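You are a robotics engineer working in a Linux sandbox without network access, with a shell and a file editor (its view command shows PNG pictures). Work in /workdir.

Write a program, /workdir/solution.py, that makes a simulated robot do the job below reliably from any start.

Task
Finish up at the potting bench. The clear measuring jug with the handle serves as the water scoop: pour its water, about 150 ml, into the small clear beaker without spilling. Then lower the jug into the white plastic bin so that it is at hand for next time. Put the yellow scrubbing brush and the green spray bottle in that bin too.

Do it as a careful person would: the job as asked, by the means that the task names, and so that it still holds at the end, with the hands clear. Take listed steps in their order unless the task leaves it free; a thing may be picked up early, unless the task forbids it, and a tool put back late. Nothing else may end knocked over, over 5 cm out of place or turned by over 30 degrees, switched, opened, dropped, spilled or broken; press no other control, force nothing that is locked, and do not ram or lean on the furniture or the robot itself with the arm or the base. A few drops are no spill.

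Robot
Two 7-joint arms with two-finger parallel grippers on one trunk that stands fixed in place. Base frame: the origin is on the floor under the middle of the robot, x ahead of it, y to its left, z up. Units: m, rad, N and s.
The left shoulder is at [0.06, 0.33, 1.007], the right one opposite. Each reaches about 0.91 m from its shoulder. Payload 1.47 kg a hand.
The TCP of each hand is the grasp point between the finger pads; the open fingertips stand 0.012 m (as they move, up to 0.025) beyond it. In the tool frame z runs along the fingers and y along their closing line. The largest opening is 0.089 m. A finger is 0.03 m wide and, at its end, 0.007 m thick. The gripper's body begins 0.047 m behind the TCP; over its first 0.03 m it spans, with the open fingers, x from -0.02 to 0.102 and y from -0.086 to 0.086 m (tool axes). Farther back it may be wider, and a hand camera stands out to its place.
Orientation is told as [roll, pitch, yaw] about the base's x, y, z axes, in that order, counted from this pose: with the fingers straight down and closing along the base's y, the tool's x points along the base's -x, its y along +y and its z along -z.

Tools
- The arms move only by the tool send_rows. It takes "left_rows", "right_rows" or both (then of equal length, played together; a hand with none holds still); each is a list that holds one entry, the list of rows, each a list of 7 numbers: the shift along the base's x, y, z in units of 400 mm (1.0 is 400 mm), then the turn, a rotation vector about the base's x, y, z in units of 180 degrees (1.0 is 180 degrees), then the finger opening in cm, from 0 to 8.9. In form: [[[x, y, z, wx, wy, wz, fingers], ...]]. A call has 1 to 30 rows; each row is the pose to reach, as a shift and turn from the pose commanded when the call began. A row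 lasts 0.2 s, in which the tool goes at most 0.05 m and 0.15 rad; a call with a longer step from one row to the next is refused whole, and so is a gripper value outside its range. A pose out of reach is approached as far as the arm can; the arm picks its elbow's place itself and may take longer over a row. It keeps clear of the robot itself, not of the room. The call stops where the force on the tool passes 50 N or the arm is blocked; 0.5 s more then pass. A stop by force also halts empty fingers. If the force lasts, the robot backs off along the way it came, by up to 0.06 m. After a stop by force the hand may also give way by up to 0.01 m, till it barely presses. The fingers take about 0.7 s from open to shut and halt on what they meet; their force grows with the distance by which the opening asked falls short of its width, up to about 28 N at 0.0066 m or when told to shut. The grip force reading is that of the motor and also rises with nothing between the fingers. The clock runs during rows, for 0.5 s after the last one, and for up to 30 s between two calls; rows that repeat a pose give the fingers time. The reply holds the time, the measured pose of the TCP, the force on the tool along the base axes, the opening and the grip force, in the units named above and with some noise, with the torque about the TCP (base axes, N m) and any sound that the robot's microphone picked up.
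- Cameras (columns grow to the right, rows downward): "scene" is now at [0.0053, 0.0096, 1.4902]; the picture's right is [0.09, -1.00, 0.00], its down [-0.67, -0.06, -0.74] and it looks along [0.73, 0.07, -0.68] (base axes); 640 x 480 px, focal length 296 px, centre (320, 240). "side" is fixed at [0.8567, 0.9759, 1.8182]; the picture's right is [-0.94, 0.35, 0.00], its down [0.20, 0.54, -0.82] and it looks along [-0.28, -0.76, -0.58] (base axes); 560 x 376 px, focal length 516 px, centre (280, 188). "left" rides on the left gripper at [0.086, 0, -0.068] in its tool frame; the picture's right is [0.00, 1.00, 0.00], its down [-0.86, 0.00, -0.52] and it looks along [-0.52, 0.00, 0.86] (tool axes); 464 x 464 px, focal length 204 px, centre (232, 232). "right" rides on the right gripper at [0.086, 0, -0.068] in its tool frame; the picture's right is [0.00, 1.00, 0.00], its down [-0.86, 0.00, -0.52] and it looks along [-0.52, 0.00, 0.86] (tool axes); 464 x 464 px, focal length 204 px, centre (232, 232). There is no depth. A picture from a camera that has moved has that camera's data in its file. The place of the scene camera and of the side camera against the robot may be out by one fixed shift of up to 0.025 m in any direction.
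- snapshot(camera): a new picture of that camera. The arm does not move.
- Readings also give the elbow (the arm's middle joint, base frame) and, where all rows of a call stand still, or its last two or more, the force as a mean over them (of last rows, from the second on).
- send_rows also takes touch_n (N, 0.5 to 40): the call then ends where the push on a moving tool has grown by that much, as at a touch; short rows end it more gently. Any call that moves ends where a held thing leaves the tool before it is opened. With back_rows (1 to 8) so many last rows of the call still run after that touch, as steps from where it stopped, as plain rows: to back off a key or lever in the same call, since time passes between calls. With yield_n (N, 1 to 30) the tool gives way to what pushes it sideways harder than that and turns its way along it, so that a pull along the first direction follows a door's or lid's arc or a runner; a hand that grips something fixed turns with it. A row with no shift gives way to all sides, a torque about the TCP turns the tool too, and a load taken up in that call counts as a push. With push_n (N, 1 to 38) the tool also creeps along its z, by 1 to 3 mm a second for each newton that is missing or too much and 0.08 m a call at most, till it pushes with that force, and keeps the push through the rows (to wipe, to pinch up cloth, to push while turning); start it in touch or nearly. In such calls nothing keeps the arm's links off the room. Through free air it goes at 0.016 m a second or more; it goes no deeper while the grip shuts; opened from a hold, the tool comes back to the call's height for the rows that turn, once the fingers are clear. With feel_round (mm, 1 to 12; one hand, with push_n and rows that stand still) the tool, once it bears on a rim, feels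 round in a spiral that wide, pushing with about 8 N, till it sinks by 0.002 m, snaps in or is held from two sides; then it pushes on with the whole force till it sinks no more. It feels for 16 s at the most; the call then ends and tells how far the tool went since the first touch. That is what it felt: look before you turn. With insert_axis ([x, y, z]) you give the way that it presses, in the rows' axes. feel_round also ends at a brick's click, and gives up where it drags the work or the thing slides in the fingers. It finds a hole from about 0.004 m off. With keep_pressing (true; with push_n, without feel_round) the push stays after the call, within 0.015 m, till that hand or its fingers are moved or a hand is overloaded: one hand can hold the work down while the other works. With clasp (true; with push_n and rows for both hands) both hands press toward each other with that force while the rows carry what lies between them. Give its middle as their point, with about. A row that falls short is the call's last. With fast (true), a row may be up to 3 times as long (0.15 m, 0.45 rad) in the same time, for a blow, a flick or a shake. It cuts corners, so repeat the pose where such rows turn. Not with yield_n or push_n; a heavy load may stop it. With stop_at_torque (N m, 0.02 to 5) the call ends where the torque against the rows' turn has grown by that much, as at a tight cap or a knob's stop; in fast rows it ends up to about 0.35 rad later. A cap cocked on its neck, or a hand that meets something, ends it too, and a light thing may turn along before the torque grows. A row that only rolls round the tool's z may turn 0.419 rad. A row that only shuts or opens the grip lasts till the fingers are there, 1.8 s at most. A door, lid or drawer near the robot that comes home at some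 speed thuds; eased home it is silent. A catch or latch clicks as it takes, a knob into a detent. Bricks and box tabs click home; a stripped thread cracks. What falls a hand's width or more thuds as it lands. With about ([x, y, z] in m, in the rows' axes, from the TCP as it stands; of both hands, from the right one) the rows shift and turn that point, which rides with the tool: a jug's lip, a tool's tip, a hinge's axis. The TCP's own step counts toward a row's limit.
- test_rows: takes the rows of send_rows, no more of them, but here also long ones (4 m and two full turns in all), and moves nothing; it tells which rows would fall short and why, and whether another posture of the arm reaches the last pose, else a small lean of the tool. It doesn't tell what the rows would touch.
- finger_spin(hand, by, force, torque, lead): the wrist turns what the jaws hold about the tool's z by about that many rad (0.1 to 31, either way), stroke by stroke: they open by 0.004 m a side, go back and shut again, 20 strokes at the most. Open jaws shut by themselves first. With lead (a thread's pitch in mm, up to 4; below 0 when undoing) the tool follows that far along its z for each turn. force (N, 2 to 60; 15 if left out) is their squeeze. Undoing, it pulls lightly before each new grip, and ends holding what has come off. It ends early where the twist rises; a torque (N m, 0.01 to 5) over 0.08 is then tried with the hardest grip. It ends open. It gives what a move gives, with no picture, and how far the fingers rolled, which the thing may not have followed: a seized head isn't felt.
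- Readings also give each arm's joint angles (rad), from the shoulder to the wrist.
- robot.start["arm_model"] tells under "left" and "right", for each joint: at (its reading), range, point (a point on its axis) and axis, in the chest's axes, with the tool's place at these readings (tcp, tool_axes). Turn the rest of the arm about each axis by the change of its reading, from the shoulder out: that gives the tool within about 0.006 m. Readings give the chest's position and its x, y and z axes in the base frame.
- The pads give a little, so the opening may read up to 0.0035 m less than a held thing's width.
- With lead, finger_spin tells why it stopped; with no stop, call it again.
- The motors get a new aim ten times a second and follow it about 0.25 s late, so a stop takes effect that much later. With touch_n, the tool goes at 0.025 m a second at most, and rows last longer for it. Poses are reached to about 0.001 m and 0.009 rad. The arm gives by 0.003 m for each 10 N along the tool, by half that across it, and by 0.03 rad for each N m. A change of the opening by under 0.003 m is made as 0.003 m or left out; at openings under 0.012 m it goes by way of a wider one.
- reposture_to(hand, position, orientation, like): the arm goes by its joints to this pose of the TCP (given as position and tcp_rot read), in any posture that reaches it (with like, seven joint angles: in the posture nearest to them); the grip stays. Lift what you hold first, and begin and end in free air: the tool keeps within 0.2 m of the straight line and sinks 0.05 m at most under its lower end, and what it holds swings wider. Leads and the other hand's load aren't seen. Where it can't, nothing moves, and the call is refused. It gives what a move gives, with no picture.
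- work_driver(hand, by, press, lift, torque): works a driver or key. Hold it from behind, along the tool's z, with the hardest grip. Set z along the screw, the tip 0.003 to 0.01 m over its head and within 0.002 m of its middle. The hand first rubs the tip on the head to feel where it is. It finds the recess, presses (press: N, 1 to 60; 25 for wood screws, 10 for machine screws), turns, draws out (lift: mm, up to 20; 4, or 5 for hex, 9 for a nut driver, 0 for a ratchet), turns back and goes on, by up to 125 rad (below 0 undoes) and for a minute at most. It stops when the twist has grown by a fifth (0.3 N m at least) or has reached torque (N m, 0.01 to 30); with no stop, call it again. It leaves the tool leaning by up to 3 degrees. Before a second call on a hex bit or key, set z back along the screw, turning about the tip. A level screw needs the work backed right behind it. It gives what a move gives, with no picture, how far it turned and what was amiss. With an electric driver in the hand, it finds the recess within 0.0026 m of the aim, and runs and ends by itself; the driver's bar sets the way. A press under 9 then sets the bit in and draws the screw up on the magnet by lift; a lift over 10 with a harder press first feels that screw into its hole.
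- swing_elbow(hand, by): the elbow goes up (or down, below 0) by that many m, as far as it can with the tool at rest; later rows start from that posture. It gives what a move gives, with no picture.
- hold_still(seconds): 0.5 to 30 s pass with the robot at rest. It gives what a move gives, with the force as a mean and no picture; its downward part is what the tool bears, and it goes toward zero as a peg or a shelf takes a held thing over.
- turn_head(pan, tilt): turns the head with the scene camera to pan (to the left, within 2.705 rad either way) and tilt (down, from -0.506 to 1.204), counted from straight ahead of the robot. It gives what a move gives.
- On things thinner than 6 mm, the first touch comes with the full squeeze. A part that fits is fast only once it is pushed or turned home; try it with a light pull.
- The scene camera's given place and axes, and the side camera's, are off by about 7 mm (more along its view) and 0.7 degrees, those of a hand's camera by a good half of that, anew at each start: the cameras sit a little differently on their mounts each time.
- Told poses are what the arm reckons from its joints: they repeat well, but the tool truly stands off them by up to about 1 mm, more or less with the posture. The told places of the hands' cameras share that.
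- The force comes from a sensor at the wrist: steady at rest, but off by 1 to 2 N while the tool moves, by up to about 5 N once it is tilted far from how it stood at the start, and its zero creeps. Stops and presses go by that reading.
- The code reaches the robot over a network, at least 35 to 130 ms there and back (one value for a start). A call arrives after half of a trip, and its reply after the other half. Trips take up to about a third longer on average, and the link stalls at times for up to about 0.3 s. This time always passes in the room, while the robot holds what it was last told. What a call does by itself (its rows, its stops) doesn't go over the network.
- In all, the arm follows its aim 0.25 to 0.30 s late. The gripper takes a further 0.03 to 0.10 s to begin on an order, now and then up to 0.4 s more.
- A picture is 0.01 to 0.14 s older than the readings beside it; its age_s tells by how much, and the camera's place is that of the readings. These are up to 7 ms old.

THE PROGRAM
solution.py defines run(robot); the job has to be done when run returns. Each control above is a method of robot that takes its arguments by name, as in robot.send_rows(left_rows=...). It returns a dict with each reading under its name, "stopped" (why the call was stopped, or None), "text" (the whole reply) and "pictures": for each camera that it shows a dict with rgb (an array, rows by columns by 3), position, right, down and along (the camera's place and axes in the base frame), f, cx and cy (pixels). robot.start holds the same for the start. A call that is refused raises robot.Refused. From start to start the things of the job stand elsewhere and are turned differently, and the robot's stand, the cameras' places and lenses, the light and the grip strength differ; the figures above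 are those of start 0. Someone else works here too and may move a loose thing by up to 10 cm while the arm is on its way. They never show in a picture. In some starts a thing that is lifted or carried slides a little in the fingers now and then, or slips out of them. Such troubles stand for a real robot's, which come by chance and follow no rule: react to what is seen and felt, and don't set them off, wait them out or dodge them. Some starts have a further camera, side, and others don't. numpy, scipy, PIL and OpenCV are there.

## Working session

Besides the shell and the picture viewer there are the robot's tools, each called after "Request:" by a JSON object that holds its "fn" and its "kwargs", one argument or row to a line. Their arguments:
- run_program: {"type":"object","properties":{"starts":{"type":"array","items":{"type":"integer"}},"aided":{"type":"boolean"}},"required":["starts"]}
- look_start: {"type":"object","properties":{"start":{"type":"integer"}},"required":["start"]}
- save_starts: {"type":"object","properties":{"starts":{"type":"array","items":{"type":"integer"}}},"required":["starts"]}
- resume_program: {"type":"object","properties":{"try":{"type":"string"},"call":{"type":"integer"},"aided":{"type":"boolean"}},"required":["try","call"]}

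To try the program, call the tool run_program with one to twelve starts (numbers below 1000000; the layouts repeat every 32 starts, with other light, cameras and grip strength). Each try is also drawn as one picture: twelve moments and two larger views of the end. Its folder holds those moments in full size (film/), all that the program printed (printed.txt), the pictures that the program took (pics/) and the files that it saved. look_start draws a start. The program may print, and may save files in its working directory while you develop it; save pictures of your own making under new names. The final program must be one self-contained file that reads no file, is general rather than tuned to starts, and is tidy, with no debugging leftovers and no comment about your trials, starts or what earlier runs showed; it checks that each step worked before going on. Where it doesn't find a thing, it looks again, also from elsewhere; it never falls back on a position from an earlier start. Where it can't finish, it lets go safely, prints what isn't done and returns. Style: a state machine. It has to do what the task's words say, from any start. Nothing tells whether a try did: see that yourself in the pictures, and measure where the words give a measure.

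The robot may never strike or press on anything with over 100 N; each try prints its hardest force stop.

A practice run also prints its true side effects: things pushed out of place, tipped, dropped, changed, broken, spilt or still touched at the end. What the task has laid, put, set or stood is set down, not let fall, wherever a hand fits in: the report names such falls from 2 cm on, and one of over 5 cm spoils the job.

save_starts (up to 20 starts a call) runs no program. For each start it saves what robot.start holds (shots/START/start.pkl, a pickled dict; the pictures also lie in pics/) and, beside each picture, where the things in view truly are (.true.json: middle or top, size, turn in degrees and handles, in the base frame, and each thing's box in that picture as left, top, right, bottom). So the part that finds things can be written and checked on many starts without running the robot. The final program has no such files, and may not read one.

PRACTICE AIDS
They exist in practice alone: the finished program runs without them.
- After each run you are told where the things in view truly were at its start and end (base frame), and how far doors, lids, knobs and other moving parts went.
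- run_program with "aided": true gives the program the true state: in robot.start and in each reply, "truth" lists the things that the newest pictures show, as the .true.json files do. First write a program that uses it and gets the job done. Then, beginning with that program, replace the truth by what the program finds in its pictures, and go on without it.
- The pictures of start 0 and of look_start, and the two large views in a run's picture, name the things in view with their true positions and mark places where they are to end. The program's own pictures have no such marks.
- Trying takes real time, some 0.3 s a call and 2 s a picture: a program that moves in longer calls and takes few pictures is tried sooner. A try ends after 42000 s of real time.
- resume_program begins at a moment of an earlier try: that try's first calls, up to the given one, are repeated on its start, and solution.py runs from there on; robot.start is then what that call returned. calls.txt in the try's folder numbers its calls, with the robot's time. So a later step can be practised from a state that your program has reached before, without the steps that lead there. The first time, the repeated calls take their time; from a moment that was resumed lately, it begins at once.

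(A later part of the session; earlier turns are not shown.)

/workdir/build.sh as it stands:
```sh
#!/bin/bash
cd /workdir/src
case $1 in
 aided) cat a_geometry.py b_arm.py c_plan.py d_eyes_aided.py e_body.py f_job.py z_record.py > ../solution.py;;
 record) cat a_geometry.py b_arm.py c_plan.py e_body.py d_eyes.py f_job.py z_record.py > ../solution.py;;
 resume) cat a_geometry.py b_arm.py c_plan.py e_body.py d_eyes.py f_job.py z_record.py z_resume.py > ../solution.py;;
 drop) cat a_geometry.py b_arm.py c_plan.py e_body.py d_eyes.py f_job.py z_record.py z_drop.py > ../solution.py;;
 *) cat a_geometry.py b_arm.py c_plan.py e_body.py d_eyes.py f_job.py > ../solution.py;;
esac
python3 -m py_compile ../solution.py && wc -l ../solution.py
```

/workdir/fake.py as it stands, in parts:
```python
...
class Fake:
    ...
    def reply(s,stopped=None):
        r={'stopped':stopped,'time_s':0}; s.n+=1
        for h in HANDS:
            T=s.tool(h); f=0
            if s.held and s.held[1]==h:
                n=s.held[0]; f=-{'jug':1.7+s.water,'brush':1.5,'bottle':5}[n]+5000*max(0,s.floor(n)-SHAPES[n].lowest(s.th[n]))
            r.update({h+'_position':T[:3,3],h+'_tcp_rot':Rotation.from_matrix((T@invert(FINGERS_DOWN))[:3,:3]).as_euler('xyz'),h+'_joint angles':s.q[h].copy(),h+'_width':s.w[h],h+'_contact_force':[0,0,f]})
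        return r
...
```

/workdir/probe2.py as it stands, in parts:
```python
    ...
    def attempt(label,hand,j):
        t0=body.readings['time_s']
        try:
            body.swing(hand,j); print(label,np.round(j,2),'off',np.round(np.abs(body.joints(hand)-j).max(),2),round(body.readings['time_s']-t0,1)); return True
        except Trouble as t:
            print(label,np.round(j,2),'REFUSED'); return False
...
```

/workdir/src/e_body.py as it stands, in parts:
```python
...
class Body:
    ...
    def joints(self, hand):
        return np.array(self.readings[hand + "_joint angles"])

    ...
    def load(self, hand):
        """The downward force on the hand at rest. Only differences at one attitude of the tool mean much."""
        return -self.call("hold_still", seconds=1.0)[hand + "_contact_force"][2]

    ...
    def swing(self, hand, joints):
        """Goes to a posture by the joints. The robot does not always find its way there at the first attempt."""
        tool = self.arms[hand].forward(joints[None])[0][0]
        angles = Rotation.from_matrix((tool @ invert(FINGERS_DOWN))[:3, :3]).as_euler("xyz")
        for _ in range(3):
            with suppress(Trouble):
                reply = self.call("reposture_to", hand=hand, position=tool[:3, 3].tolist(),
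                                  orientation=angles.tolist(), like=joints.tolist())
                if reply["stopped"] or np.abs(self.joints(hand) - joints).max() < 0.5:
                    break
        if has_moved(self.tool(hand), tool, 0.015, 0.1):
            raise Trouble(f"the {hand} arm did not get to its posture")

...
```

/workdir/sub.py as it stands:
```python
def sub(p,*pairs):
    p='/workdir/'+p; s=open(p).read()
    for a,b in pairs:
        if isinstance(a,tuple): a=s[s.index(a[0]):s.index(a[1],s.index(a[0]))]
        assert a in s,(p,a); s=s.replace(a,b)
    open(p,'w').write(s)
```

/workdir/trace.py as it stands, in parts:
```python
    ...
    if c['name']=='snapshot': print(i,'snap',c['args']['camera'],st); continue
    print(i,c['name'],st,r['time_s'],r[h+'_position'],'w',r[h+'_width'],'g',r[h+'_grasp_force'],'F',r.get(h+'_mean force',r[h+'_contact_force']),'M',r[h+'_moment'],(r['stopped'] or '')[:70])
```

View /workdir/v/wt3.png

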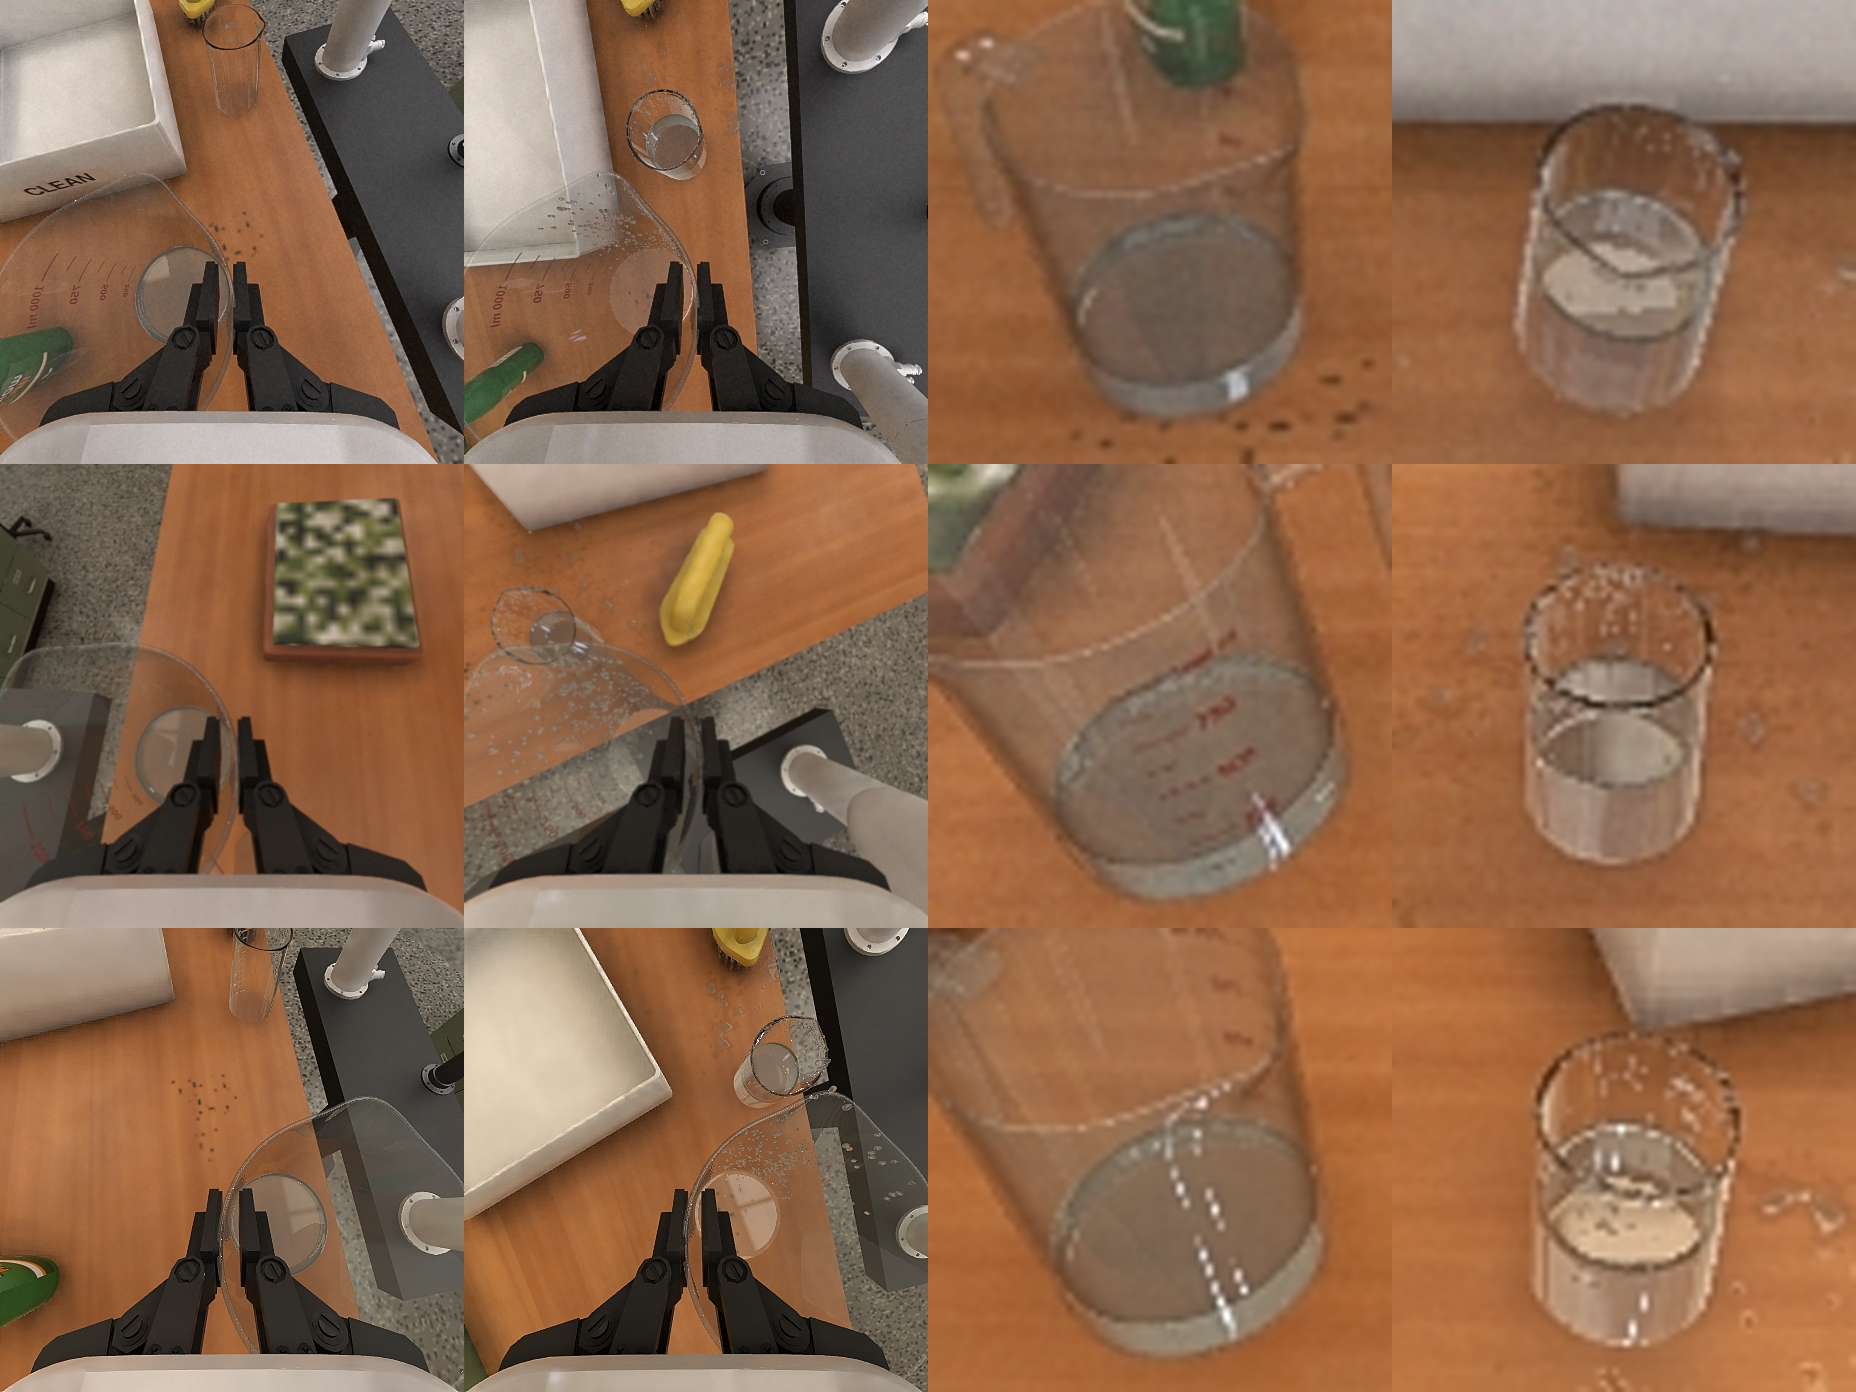

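```bash
cd /workdir && export OMP_NUM_THREADS=1 && python3 - <<'E'
from sub import sub
sub('src/e_body.py',('[hand + "_contact_force"][2]','[hand + "_mean force"][2]'),
('"""Goes to a posture by the joints. The robot does not always find its way there at the first attempt."""','"""Goes to a posture by the joints. A call that is refused, or ends in another posture, is repeated."""'))
sub('fake.py',("h+'_contact_force'","h+'_mean force'"))
E
./build.sh && awk 'length>120{print FILENAME": "FNR": "length}' solution.py; (timeout 400 python3 fake.py 1 120 121 122 123 124 125 > /tmp/f1.txt 2>&1 & timeout 400 python3 fake.py 1 126 127 128 129 130 131 > /tmp/f2.txt 2>&1; wait); cut -c1-200 /tmp/f1.txt /tmp/f2.txt; mkdir -p old/v9 && cp src/*.py solution.py old/v9/; grep -n "^# -----" solution.py; grep -n -i "truth\|pickle\|open(\|trial\|debug" solution.py
```

```text
2036 ../solution.py
120 OK [1, 1, 1] ['lying brush'] ['SLIP brush lying in bin', 'collarl[0.69 0.22]'] 1.5/8(2s) 4.3/7(1s) 1.2/1(0s) calls 89 rows 513 pics 41 20s set_down: nothing took the load off the right hand.
121 OK [1, 1, 1] ['lying jug'] ['SLIP jug lying in bin', 'collarl[0.8  0.35]'] 1.1/8(2s) 2.2/6(1s) 1.3/1(0s) calls 83 rows 439 pics 39 19s bring: the left hand was stopped: the held thing left the too
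122 OK [2, 2, 1] ['lying brush'] ['slide jug 0.020', 'slide jug 0.005', 'SLIP brush lying in bin', 'collarr[0.66 0.1 ]'] 3.8/9(4s) 3.2/6(2s) 15.6/20(0s) 2.6/3(0s) calls 135 rows 697 pics 63 33s bring:
123 OK [2, 1, 1] [] ['SLIP jug', 'move beaker', 'collarr[0.58 0.26]'] 1.7/9(2s) 1.0/8(3s) 2.0/6(0s) 2.1/2(0s) calls 109 rows 541 pics 51 27s bring: the left hand was stopped: the held thing left the t
124 OK [2, 1, 1] [] ['SLIP jug lying', 'move brush', 'collarl[0.72 0.29]', 'slide bottle 0.020'] 1.3/8(1s) 2.7/6(0s) 2.5/3(0s) calls 110 rows 547 pics 50 23s draw_in: the right hand was stopped: the h
125 OK [2, 1, 1] [] ['move beaker', 'SLIP jug', 'collarl[0.75 0.36]'] 1.2/9(2s) 4.1/6(1s) 1.0/1(0s) calls 105 rows 539 pics 49 21s bring_to_beaker: the left hand was stopped: the held thing left the t
126 OK [1, 1, 3] [] ['slide brush 0.008', 'headl[0.9  0.31]', 'collarl[0.63 0.2 ]', 'SLIP bottle in bin', 'collarl[ 0.62 -0.06]'] 1.7/12(27s) 2.5/10(6s) 2.2/9(6s) 1.1/1(0s) 0.9/1(0s) calls 137 rows 64
127 OK [3, 1, 1] [] ['SLIP jug lying', 'slide jug 0.020', 'slide brush 0.008', 'slide brush 0.008', 'collarl[0.86 0.15]'] 1.2/10(2s) 1.0/9(4s) 1.7/10(2s) 2.7/7(1s) 2.3/7(1s) 1.1/1(0s) calls 137 rows 6
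128 OK [2, 1, 1] [] ['SLIP jug', 'collarl[0.66 0.32]', 'slide bottle 0.020', 'slide bottle 0.020'] 1.5/11(4s) 6.1/9(1s) 2.3/2(0s) 3.9/4(0s) calls 112 rows 581 pics 56 27s bring_to_beaker: the right ha
129 OK [2, 1, 1] [] ['slide jug 0.008', 'SLIP jug in bin', 'collarl[0.77 0.19]', 'move beaker', 'slide bottle 0.005'] 1.1/8(1s) 1.1/9(1s) 4.5/7(1s) 1.7/2(0s) calls 111 rows 575 pics 54 22s bring: the 
130 OK [2, 1, 1] ['lying jug'] ['move beaker', 'slide jug 0.008', 'slide jug 0.020', 'SPILL 0.037', 'SLIP jug lying in bin', 'slide brush 0.005', 'collarr[0.73 0.17]'] 1.0/8(2s) 4.4/8(1s) 3.4/7(1s) 2.
131 OK [2, 1, 1] [] ['SLIP jug', 'slide jug 0.008', 'move bin', 'collarr[0.7  0.17]'] 1.1/6(2s) 2.4/6(1s) 2.3/2(0s) calls 107 rows 533 pics 50 23s bring_to_beaker: the left hand was stopped: the held 
23:# ---------------------------------------------------------------- poses (4 x 4, in batches)
108:# ---------------------------------------------------------------- the things' shapes
317:# ---------------------------------------------------------------- the arm
436:# ---------------------------------------------------------------- ways to grip
516:# ---------------------------------------------------------------- planning
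846:# ---------------------------------------------------------------- driving the robot
950:# ---------------------------------------------------------------- pictures
1106:# ---------------------------------------------------------------- how well poses fit a picture
1218:# ---------------------------------------------------------------- finding things
1471:# ---------------------------------------------------------------- the job
```

```bash
cd /workdir && ./build.sh && wc -l solution.py && python3 -c "import ast;ast.parse(open('solution.py').read())" && grep -n "mean force" solution.py && ls
```

```text
2036 ../solution.py
2036 solution.py
882:        return -self.call("hold_still", seconds=1.0)[hand + "_mean force"][2]
__pycache__
a1.py
a2.py
after.py
an.py
an1.py
an2.py
base.py
bs.py
bs1.py
build.sh
c1.py
c2.py
c3.py
c4.py
c5.py
cl.py
col.py
dv.py
e1.py
e2.py
e3.py
e4.py
e5.py
e6.py
ed1.py
ed2.py
ed3.py
ev_hold.py
ev_search.py
fake.py
g1.py
g2.py
gc.py
h1.py
h2.py
h3.py
hold_cases.pkl
hv.py
k1.py
k2.py
k3.py
k4.py
k5.py
ld.py
mk_bottle.py
mk_hold.py
mont.py
offline.py
old
op1.py
op2.py
op3.py
op4.py
p74.py
p74b.py
p74c.py
p74d.py
p_pour.py
patch1.py
pics
pl.py
probe2.py
probe_head.py
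q1.py
q2.py
q3.py
q4.py
q5.py
qj.py
rect.py
resume.txt
runs
rv.py
seq.py
shots
solution.py
src
start0
story.py
su1.py
su2.py
sub.py
summ.py
t1.py
t2.py
t3.py
tj.py
trace.py
v
v3.py
watch.py
wt.py
wt2.py
wt3.py
```

Request:
{"fn": "run_program", "kwargs": {
  "starts": [3200,3201,3202,3203,3204,3205,3206,3207,3208,3209,3210,3211],
  "aided": false
}}

```text
start 3200: the program ran to its end; ended at 293 s after 161 calls; force stops 0; side effects: none; picture: runs/024_start3200/film.png
truly, at the start (base frame, m): measuring jug middle [0.424, 0.272, 0.972], turned -126.0 degrees; lab beaker middle [0.462, -0.09, 0.947], turned 174.0 degrees; linen basket middle [0.769, -0.006, 0.95], turned 2.0 degrees; bench brush middle [0.671, -0.313, 0.942], turned 8.0 degrees; plant mister middle [0.664, 0.326, 1.012], turned -90.0 degrees; plant mister trigger middle [0.664, 0.357, 1.08], turned to -0.0 degrees (shut 0.0, open 20.0)
truly, at the end (base frame, m): measuring jug middle [0.739, 0.024, 0.976], turned 138.0 degrees; lab beaker middle [0.462, -0.09, 0.947], turned 174.0 degrees; linen basket middle [0.769, -0.006, 0.95], turned 1.0 degrees; bench brush middle [0.791, -0.098, 0.946], turned 31.0 degrees; plant mister middle [0.679, -0.078, 1.016], turned -119.0 degrees
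truly, parts that move: plant mister trigger turns from 0 (shut) to 20 (open) degrees: -0 at the start, -0 to -0 on the way, -0 at the end
Trouble in put_back: the right hand was stopped: stopped in row 1 (right hand): the held thing left the tool; the commanded pose is now the measured one.
Done: the water is in the beaker; the jug, the brush and the spray bottle are in the bin.

start 3201: the program ran to its end; ended at 371 s after 220 calls; force stops 0; side effects: none; picture: runs/024_start3201/film.png
truly, at the start (base frame, m): measuring jug middle [0.522, 0.221, 0.972], turned -42.0 degrees; lab beaker middle [0.47, -0.031, 0.947], turned -121.0 degrees; linen basket middle [0.751, -0.135, 0.95], turned -94.0 degrees; bench brush middle [0.607, -0.435, 0.942], turned -10.0 degrees; plant mister middle [0.775, 0.194, 1.012], turned -126.0 degrees
truly, at the end (base frame, m): measuring jug middle [0.7, -0.104, 0.976], turned -146.0 degrees; lab beaker middle [0.47, -0.031, 0.947], turned -121.0 degrees; linen basket middle [0.751, -0.135, 0.95], turned -94.0 degrees; bench brush middle [0.824, -0.2, 0.946], turned -155.0 degrees; plant mister middle [0.636, -0.025, 1.016], turned -155.0 degrees
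truly, parts that move: plant mister trigger turns from 0 (shut) to 20 (open) degrees: -0 at the start, -0 to -0 on the way, -0 at the end
Trouble in approach: the brush has been moved.
Trouble in bring: the right hand was stopped: stopped in row 4 (right hand): the held thing left the tool; the commanded pose is now the measured one.
Trouble in bring: the bin has been moved.
Done: the water is in the beaker; the jug, the brush and the spray bottle are in the bin.

start 3202: the program ran to its end; ended at 242 s after 132 calls; force stops 0; side effects: none; picture: runs/024_start3202/film.png
truly, at the start (base frame, m): measuring jug middle [0.491, 0.321, 0.972], turned 2.0 degrees; lab beaker middle [0.405, 0.001, 0.947], turned -75.0 degrees; linen basket middle [0.739, -0.129, 0.95], turned -12.0 degrees; bench brush middle [0.446, -0.216, 0.942], turned 32.0 degrees; plant mister middle [0.736, 0.175, 1.012], turned -152.0 degrees; plant mister trigger middle [0.763, 0.189, 1.08], turned to -0.0 degrees (shut 0.0, open 20.0)
truly, at the end (base frame, m): measuring jug middle [0.704, -0.048, 0.976], turned 104.0 degrees; lab beaker middle [0.405, 0.001, 0.947], turned -75.0 degrees; linen basket middle [0.739, -0.129, 0.95], turned -12.0 degrees; bench brush middle [0.72, -0.221, 0.946], turned 18.0 degrees; plant mister middle [0.637, -0.167, 1.016], turned -162.0 degrees; plant mister trigger middle [0.666, -0.157, 1.084], turned to -0.0 degrees (shut 0.0, open 20.0)
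truly, parts that move: plant mister trigger turns from 0 (shut) to 20 (open) degrees: -0 at the start, -0 to -0 on the way, -0 at the end
Done: the water is in the beaker; the jug, the brush and the spray bottle are in the bin.

start 3203: the program ran to its end; ended at 260 s after 132 calls; force stops 0; side effects: none; picture: runs/024_start3203/film.png
truly, at the start (base frame, m): measuring jug middle [0.511, 0.153, 0.972], turned 65.0 degrees; lab beaker middle [0.376, -0.135, 0.947], turned -17.0 degrees; linen basket middle [0.629, -0.205, 0.95], turned 180.0 degrees; bench brush middle [0.38, -0.365, 0.942], turned 66.0 degrees; plant mister middle [0.709, 0.175, 1.012], turned -150.0 degrees; plant mister trigger middle [0.736, 0.191, 1.08], turned to -0.0 degrees (shut 0.0, open 20.0)
truly, at the end (base frame, m): measuring jug middle [0.61, -0.161, 0.976], turned 86.0 degrees; lab beaker middle [0.376, -0.135, 0.947], turned -17.0 degrees; linen basket middle [0.629, -0.205, 0.95], turned 180.0 degrees; bench brush middle [0.692, -0.282, 0.946], turned 60.0 degrees; plant mister middle [0.549, -0.318, 1.016], turned 119.0 degrees; plant mister trigger middle [0.564, -0.344, 1.084], turned to -0.0 degrees (shut 0.0, open 20.0)
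truly, parts that move: plant mister trigger turns from 0 (shut) to 20 (open) degrees: -0 at the start, -0 to -0 on the way, -0 at the end
Done: the water is in the beaker; the jug, the brush and the spray bottle are in the bin.

start 3204: the program ran to its end; ended at 235 s after 130 calls; force stops 0; side effects: none; picture: runs/024_start3204/film.png
truly, at the start (base frame, m): measuring jug middle [0.639, 0.121, 0.972], turned 47.0 degrees; lab beaker middle [0.444, -0.063, 0.947], turned 108.0 degrees; linen basket middle [0.76, -0.194, 0.95], turned -89.0 degrees; bench brush middle [0.474, -0.213, 0.942], turned -80.0 degrees; plant mister middle [0.794, 0.369, 1.012], turned 50.0 degrees
truly, at the end (base frame, m): measuring jug middle [0.677, -0.167, 0.976], turned 121.0 degrees; lab beaker middle [0.444, -0.063, 0.947], turned 108.0 degrees; linen basket middle [0.76, -0.194, 0.95], turned -89.0 degrees; bench brush middle [0.826, -0.255, 0.946], turned -149.0 degrees; plant mister middle [0.767, -0.099, 1.016], turned 33.0 degrees
truly, parts that move: plant mister trigger turns from 0 (shut) to 20 (open) degrees: -0 at the start, -0 to -0 on the way, -0 at the end
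Done: the water is in the beaker; the jug, the brush and the spray bottle are in the bin.

start 3205: the program ran to its end; ended at 259 s after 131 calls; force stops 0; side effects: none; picture: runs/024_start3205/film.png
truly, at the start (base frame, m): measuring jug middle [0.449, 0.123, 0.972], turned 176.0 degrees; lab beaker middle [0.356, -0.064, 0.947], turned 23.0 degrees; linen basket middle [0.683, -0.416, 0.95], turned -1.0 degrees; bench brush middle [0.392, -0.412, 0.942], turned -70.0 degrees; plant mister middle [0.841, -0.033, 1.012], turned 143.0 degrees
truly, at the end (base frame, m): measuring jug middle [0.713, -0.376, 0.976], turned -112.0 degrees; lab beaker middle [0.356, -0.064, 0.947], turned 23.0 degrees; linen basket middle [0.683, -0.416, 0.95], turned -1.0 degrees; bench brush middle [0.636, -0.508, 0.946], turned -1.0 degrees; plant mister middle [0.605, -0.309, 1.016], turned 59.0 degrees; plant mister trigger middle [0.589, -0.335, 1.084], turned to -0.0 degrees (shut 0.0, open 20.0); moss tray middle [0.568, 0.35, 0.918], turned -90.0 degrees
truly, parts that move: plant mister trigger turns from 0 (shut) to 20 (open) degrees: -0 at the start, -0 to -0 on the way, -0 at the end
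Done: the water is in the beaker; the jug, the brush and the spray bottle are in the bin.

start 3206: the program ran to its end; ended at 251 s after 136 calls; force stops 0; side effects: none; picture: runs/024_start3206/film.png
truly, at the start (base frame, m): measuring jug middle [0.513, 0.162, 0.972], turned -42.0 degrees; lab beaker middle [0.45, -0.046, 0.947], turned 56.0 degrees; linen basket middle [0.717, -0.155, 0.95], turned -8.0 degrees; bench brush middle [0.425, -0.252, 0.942], turned 118.0 degrees; plant mister middle [0.701, 0.148, 1.012], turned 0.0 degrees; plant mister trigger middle [0.67, 0.148, 1.08], turned to -0.0 degrees (shut 0.0, open 20.0)
truly, at the end (base frame, m): measuring jug middle [0.698, -0.193, 0.976], turned -82.0 degrees; lab beaker middle [0.45, -0.046, 0.947], turned 56.0 degrees; linen basket middle [0.717, -0.155, 0.95], turned -8.0 degrees; bench brush middle [0.686, -0.054, 0.946], turned -8.0 degrees; plant mister middle [0.818, -0.046, 1.016], turned 23.0 degrees
truly, parts that move: plant mister trigger turns from 0 (shut) to 20 (open) degrees: -0 at the start, -0 to -0 on the way, -0 at the end
Done: the water is in the beaker; the jug, the brush and the spray bottle are in the bin.

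start 3207: the program ran to its end; ended at 334 s after 181 calls; force stops 0; side effects: none; picture: runs/024_start3207/film.png
truly, at the start (base frame, m): measuring jug middle [0.695, 0.205, 0.972], turned 81.0 degrees; lab beaker middle [0.447, -0.03, 0.947], turned -152.0 degrees; linen basket middle [0.748, -0.1, 0.95], turned -90.0 degrees; bench brush middle [0.586, -0.335, 0.942], turned -179.0 degrees; plant mister middle [0.922, 0.281, 1.012], turned 173.0 degrees
truly, at the end (base frame, m): measuring jug middle [0.684, -0.06, 0.976], turned 119.0 degrees; lab beaker middle [0.447, -0.03, 0.947], turned -152.0 degrees; linen basket middle [0.748, -0.1, 0.95], turned -90.0 degrees; bench brush middle [0.83, -0.165, 0.946], turned 31.0 degrees; plant mister middle [0.851, -0.023, 1.016], turned 152.0 degrees
truly, parts that move: plant mister trigger turns from 0 (shut) to 20 (open) degrees: -0 at the start, -0 to -0 on the way, -0 at the end
Trouble in approach: the brush has been moved.
Done: the water is in the beaker; the jug, the brush and the spray bottle are in the bin.

start 3208: the program ran to its end; ended at 249 s after 133 calls; force stops 0; side effects: none; picture: runs/024_start3208/film.png
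truly, at the start (base frame, m): measuring jug middle [0.623, 0.132, 0.972], turned 122.0 degrees; lab beaker middle [0.472, 0.097, 0.947], turned -86.0 degrees; linen basket middle [0.747, -0.243, 0.95], turned 93.0 degrees; bench brush middle [0.408, -0.183, 0.942], turned 136.0 degrees; plant mister middle [0.831, 0.244, 1.012], turned 112.0 degrees
truly, at the end (base frame, m): measuring jug middle [0.688, -0.195, 0.976], turned 150.0 degrees; lab beaker middle [0.472, 0.097, 0.947], turned -86.0 degrees; linen basket middle [0.747, -0.243, 0.95], turned 93.0 degrees; bench brush middle [0.813, -0.307, 0.946], turned 32.0 degrees; plant mister middle [0.636, -0.334, 1.016], turned 63.0 degrees; plant mister trigger middle [0.622, -0.361, 1.084], turned to -0.0 degrees (shut 0.0, open 20.0)
truly, parts that move: plant mister trigger turns from 0 (shut) to 20 (open) degrees: -0 at the start, -0 to -0 on the way, -0 at the end
Done: the water is in the beaker; the jug, the brush and the spray bottle are in the bin.

start 3209: the program ran to its end; ended at 250 s after 132 calls; force stops 0; side effects: none; picture: runs/024_start3209/film.png
truly, at the start (base frame, m): measuring jug middle [0.42, 0.251, 0.972], turned 87.0 degrees; lab beaker middle [0.38, -0.079, 0.947], turned 119.0 degrees; linen basket middle [0.664, -0.195, 0.95], turned -93.0 degrees; bench brush middle [0.563, -0.421, 0.942], turned 174.0 degrees; plant mister middle [0.636, 0.216, 1.012], turned 116.0 degrees; plant mister trigger middle [0.649, 0.189, 1.08], turned to -0.0 degrees (shut 0.0, open 20.0)
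truly, at the end (base frame, m): measuring jug middle [0.585, -0.165, 0.976], turned 124.0 degrees; lab beaker middle [0.38, -0.079, 0.947], turned 119.0 degrees; linen basket middle [0.664, -0.195, 0.95], turned -93.0 degrees; bench brush middle [0.745, -0.245, 0.946], turned -123.0 degrees; plant mister middle [0.723, -0.119, 1.016], turned 148.0 degrees
truly, parts that move: plant mister trigger turns from 0 (shut) to 20 (open) degrees: -0 at the start, -0 to -0 on the way, -0 at the end
Done: the water is in the beaker; the jug, the brush and the spray bottle are in the bin.

start 3210: the program ran to its end; ended at 378 s after 208 calls; force stops 0; side effects: bench brush on the floor; picture: runs/024_start3210/film.png
truly, at the start (base frame, m): measuring jug middle [0.577, 0.065, 0.972], turned 12.0 degrees; lab beaker middle [0.446, -0.092, 0.947], turned -57.0 degrees; linen basket middle [0.709, -0.237, 0.95], turned -169.0 degrees; bench brush middle [0.434, -0.398, 0.942], turned 127.0 degrees; plant mister middle [0.763, 0.19, 1.012], turned 139.0 degrees
truly, at the end (base frame, m): measuring jug middle [0.629, -0.175, 0.976], turned 137.0 degrees; lab beaker middle [0.446, -0.092, 0.947], turned -57.0 degrees; linen basket middle [0.711, -0.236, 0.95], turned -168.0 degrees; bench brush middle [1.047, -1.595, 0.026], turned -92.0 degrees; plant mister middle [0.784, -0.099, 1.016], turned 132.0 degrees
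truly, parts that move: plant mister trigger turns from 0 (shut) to 20 (open) degrees: -0 at the start, -0 to -0 on the way, -0 at the end
Trouble in draw_in: the right hand was stopped: stopped in row 5 (right hand): the held thing left the tool; the commanded pose is now the measured one.
Trouble in bring: the right hand was stopped: stopped in row 9 (right hand): the held thing left the tool; the commanded pose is now the measured one.
Not done: the brush is not in the bin (the brush was not found).

start 3211: the program ran to its end; ended at 423 s after 243 calls; force stops 0; side effects: none; picture: runs/024_start3211/film.png
truly, at the start (base frame, m): measuring jug middle [0.652, 0.191, 0.972], turned 73.0 degrees; lab beaker middle [0.496, 0.051, 0.947], turned -161.0 degrees; linen basket middle [0.781, -0.228, 0.95], turned -165.0 degrees; bench brush middle [0.462, -0.221, 0.942], turned -154.0 degrees; plant mister middle [0.791, 0.164, 1.012], turned -86.0 degrees; plant mister trigger middle [0.79, 0.195, 1.08], turned to -0.0 degrees (shut 0.0, open 20.0)
truly, at the end (base frame, m): measuring jug middle [0.691, -0.177, 0.976], turned 126.0 degrees; lab beaker middle [0.496, 0.051, 0.947], turned -161.0 degrees; linen basket middle [0.781, -0.228, 0.95], turned -165.0 degrees; bench brush middle [0.758, -0.319, 0.946], turned -135.0 degrees; plant mister middle [0.883, -0.298, 1.016], turned -106.0 degrees
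truly, parts that move: plant mister trigger turns from 0 (shut) to 20 (open) degrees: -0 at the start, -0 to -0 on the way, -0 at the end
Trouble in approach: the brush has been moved.
Done: the water is in the beaker; the jug, the brush and the spray bottle are in the bin.
```

View /workdir/runs/024_start3210/film.png

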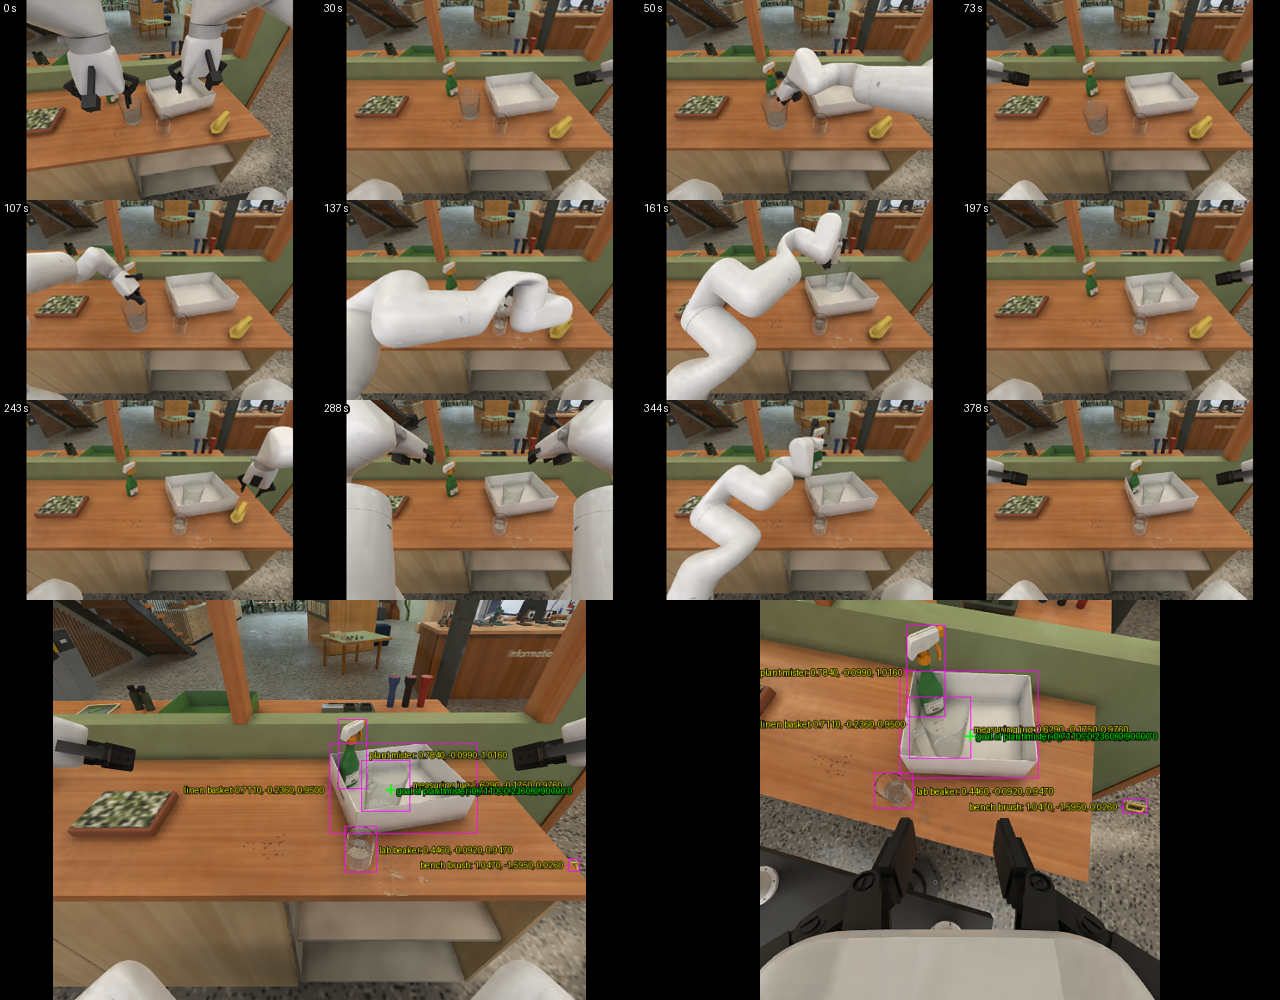

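```bash
cd /workdir && ls runs/024_start3210 runs/024_start3210/pics | head -120; cut -c1-220 runs/024_start3210/calls.txt | sed -n 95,210p
```

```text
runs/024_start3210:
calls.txt
film
film.png
pics
printed.txt
solution.py

runs/024_start3210/pics:
000_left.json
000_left.png
000_right.json
000_right.png
000_scene.json
000_scene.png
000_side.json
000_side.png
007_left.json
007_left.png
009_right.json
009_right.png
010_scene.json
010_scene.png
016_right.json
016_right.png
019_right.json
019_right.png
025_right.json
025_right.png
029_right.json
029_right.png
031_right.json
031_right.png
032_left.json
032_left.png
033_scene.json
033_scene.png
044_right.json
044_right.png
049_left.json
049_left.png
050_right.json
050_right.png
051_scene.json
051_scene.png
058_left.json
058_left.png
060_left.json
060_left.png
066_left.json
066_left.png
070_left.json
070_left.png
074_left.json
074_left.png
076_left.json
076_left.png
079_left.json
079_left.png
089_left.json
089_left.png
091_left.json
091_left.png
094_left.json
094_left.png
095_right.json
095_right.png
096_scene.json
096_scene.png
098_left.json
098_left.png
099_right.json
099_right.png
100_scene.json
100_scene.png
110_left.json
110_left.png
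115_left.json
115_left.png
116_right.json
116_right.png
117_scene.json
117_scene.png
123_right.json
123_right.png
125_right.json
125_right.png
131_right.json
131_right.png
134_right.json
134_right.png
144_left.json
144_left.png
145_right.json
145_right.png
146_scene.json
146_scene.png
152_right.json
152_right.png
154_right.json
154_right.png
159_right.json
159_right.png
162_right.json
162_right.png
165_right.json
165_right.png
175_left.json
175_left.png
176_right.json
176_right.png
177_scene.json
177_scene.png
182_left.json
182_left.png
183_right.json
183_right.png
184_scene.json
184_scene.png
189_left.json
95 186.8 s snapshot
96 186.8 s snapshot
97 194.3 s reposture_to
98 196.1 s send_rows
99 197.1 s hold_still
100 199.8 s reposture_to
101 199.9 s snapshot
102 201.5 s send_rows
103 201.5 s snapshot
104 205.2 s send_rows
105 206.7 s hold_still
106 207.9 s send_rows
107 208.9 s hold_still
108 209.0 s snapshot
109 210.4 s send_rows
110 212.0 s hold_still
111 212.0 s snapshot
112 215.6 s send_rows
113 217.1 s hold_still
114 218.3 s send_rows
115 219.3 s hold_still
116 221.7 s send_rows
117 225.2 s reposture_to
118 228.0 s send_rows
119 230.1 s send_rows
120 230.1 s snapshot
121 230.2 s snapshot
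122 230.3 s snapshot
123 239.1 s reposture_to
124 239.9 s send_rows
125 240.9 s hold_still
126 243.4 s reposture_to
127 243.4 s snapshot
128 245.0 s send_rows
129 245.1 s snapshot
130 248.7 s send_rows
131 250.3 s hold_still
132 251.4 s send_rows
133 252.5 s hold_still
134 252.5 s snapshot
135 254.0 s send_rows
136 255.5 s hold_still
137 255.6 s snapshot
138 258.1 s send_rows
139 258.2 s snapshot
140 261.9 s send_rows
141 263.5 s hold_still
142 264.6 s send_rows
143 265.7 s hold_still
144 268.1 s send_rows
145 271.0 s reposture_to
146 273.7 s send_rows
147 276.5 s send_rows
148 276.5 s snapshot
149 276.6 s snapshot
150 276.7 s snapshot
151 281.1 s reposture_to
152 282.8 s reposture_to
153 285.4 s send_rows
154 287.9 s send_rows
155 288.0 s snapshot
156 288.0 s snapshot
157 288.1 s snapshot
158 292.0 s reposture_to
159 294.7 s reposture_to
160 297.1 s send_rows
161 299.4 s send_rows
162 299.5 s snapshot
163 299.6 s snapshot
164 299.6 s snapshot
165 303.0 s reposture_to
166 304.1 s reposture_to
167 306.7 s send_rows
168 309.0 s send_rows
169 309.1 s snapshot
170 309.1 s snapshot
171 309.2 s snapshot
172 315.5 s reposture_to
173 317.2 s send_rows
174 318.3 s hold_still
175 321.6 s reposture_to
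176 321.6 s snapshot
177 323.3 s send_rows
178 323.3 s snapshot
179 327.1 s send_rows
180 328.6 s hold_still
181 329.8 s send_rows
182 330.8 s hold_still
183 330.9 s snapshot
184 332.4 s send_rows
185 333.9 s hold_still
186 334.0 s snapshot
187 337.3 s send_rows
188 337.4 s snapshot
189 344.3 s send_rows
190 344.3 s snapshot
191 344.8 s snapshot
192 344.9 s snapshot
193 349.6 s send_rows
194 353.2 s send_rows
195 354.7 s hold_still
196 359.6 s send_rows
197 360.4 s send_rows
198 361.9 s hold_still
199 363.3 s send_rows
200 364.4 s hold_still
201 366.8 s send_rows
202 366.8 s snapshot
203 371.9 s reposture_to
204 374.6 s send_rows
205 377.4 s send_rows
206 377.4 s snapshot
207 377.5 s snapshot
208 377.5 s snapshot
```

```bash
cd /workdir && cat mont.py; ls runs/024_start3210/pics/*.png | tr '\n' ' '; ls runs/024_start3210/film; cat runs/024_start3210/printed.txt; wc -l src/*
```

```text
import sys, numpy as np, pickle
from PIL import Image, ImageDraw
def mont(ims, cols, out, labels=None):
    w=max(i.width for i in ims); h=max(i.height for i in ims)
    rows=(len(ims)+cols-1)//cols
    M=Image.new('RGB',(w*cols,h*rows))
    for k,i in enumerate(ims):
        M.paste(i,((k%cols)*w,(k//cols)*h))
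        if labels: ImageDraw.Draw(M).text(((k%cols)*w+3,(k//cols)*h+3),str(labels[k]),fill=(255,255,0))
    M.save(out)
if __name__=='__main__':
    cam=sys.argv[1]; ss=list(map(int,sys.argv[3:]))
    ims=[Image.fromarray(pickle.load(open(f'shots/{s}/start.pkl','rb'))['pictures'][cam]['rgb']) for s in ss]
    mont(ims,3,sys.argv[2],ss)
runs/024_start3210/pics/000_left.png runs/024_start3210/pics/000_right.png runs/024_start3210/pics/000_scene.png runs/024_start3210/pics/000_side.png runs/024_start3210/pics/007_left.png runs/024_start3210/pics/009_right.png runs/024_start3210/pics/010_scene.png runs/024_start3210/pics/016_right.png runs/024_start3210/pics/019_right.png runs/024_start3210/pics/025_right.png runs/024_start3210/pics/029_right.png runs/024_start3210/pics/031_right.png runs/024_start3210/pics/032_left.png runs/024_start3210/pics/033_scene.png runs/024_start3210/pics/044_right.png runs/024_start3210/pics/049_left.png runs/024_start3210/pics/050_right.png runs/024_start3210/pics/051_scene.png runs/024_start3210/pics/058_left.png runs/024_start3210/pics/060_left.png runs/024_start3210/pics/066_left.png runs/024_start3210/pics/070_left.png runs/024_start3210/pics/074_left.png runs/024_start3210/pics/076_left.png runs/024_start3210/pics/079_left.png runs/024_start3210/pics/089_left.png runs/024_start3210/pics/091_left.png runs/024_start3210/pics/094_left.png runs/024_start3210/pics/095_right.png runs/024_start3210/pics/096_scene.png runs/024_start3210/pics/098_left.png runs/024_start3210/pics/099_right.png runs/024_start3210/pics/100_scene.png runs/024_start3210/pics/110_left.png runs/024_start3210/pics/115_left.png runs/024_start3210/pics/116_right.png runs/024_start3210/pics/117_scene.png runs/024_start3210/pics/123_right.png runs/024_start3210/pics/125_right.png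 runs/024_start3210/pics/131_right.png runs/024_start3210/pics/134_right.png runs/024_start3210/pics/144_left.png runs/024_start3210/pics/145_right.png runs/024_start3210/pics/146_scene.png runs/024_start3210/pics/152_right.png runs/024_start3210/pics/154_right.png runs/024_start3210/pics/159_right.png runs/024_start3210/pics/162_right.png runs/024_start3210/pics/165_right.png runs/024_start3210/pics/175_left.png runs/024_start3210/pics/176_right.png runs/024_start3210/pics/177_scene.png runs/024_start3210/pics/182_left.png runs/024_start3210/pics/183_right.png runs/024_start3210/pics/184_scene.png runs/024_start3210/pics/189_left.png runs/024_start3210/pics/190_right.png runs/024_start3210/pics/191_scene.png runs/024_start3210/pics/196_left.png runs/024_start3210/pics/197_right.png runs/024_start3210/pics/198_scene.png runs/024_start3210/pics/203_left.png runs/024_start3210/pics/205_left.png runs/024_start3210/pics/211_left.png runs/024_start3210/pics/214_left.png runs/024_start3210/pics/216_left.png runs/024_start3210/pics/219_left.png runs/024_start3210/pics/220_right.png runs/024_start3210/pics/221_scene.png runs/024_start3210/pics/232_left.png runs/024_start3210/pics/236_left.png runs/024_start3210/pics/237_right.png runs/024_start3210/pics/238_scene.png 00_0s.png
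01_30s.png
02_50s.png
03_73s.png
04_107s.png
05_137s.png
06_161s.png
07_197s.png
08_243s.png
09_288s.png
10_344s.png
11_378s.png
Trouble in draw_in: the right hand was stopped: stopped in row 5 (right hand): the held thing left the tool; the commanded pose is now the measured one.
Trouble in bring: the right hand was stopped: stopped in row 9 (right hand): the held thing left the tool; the commanded pose is now the measured one.
Not done: the brush is not in the bin (the brush was not found).
   316 src/a_geometry.py
   119 src/b_arm.py
   410 src/c_plan.py
   521 src/d_eyes.py
    36 src/d_eyes_aided.py
   104 src/e_body.py
   566 src/f_job.py
    18 src/z_drop.py
    37 src/z_record.py
    26 src/z_resume.py
  2153 total
```

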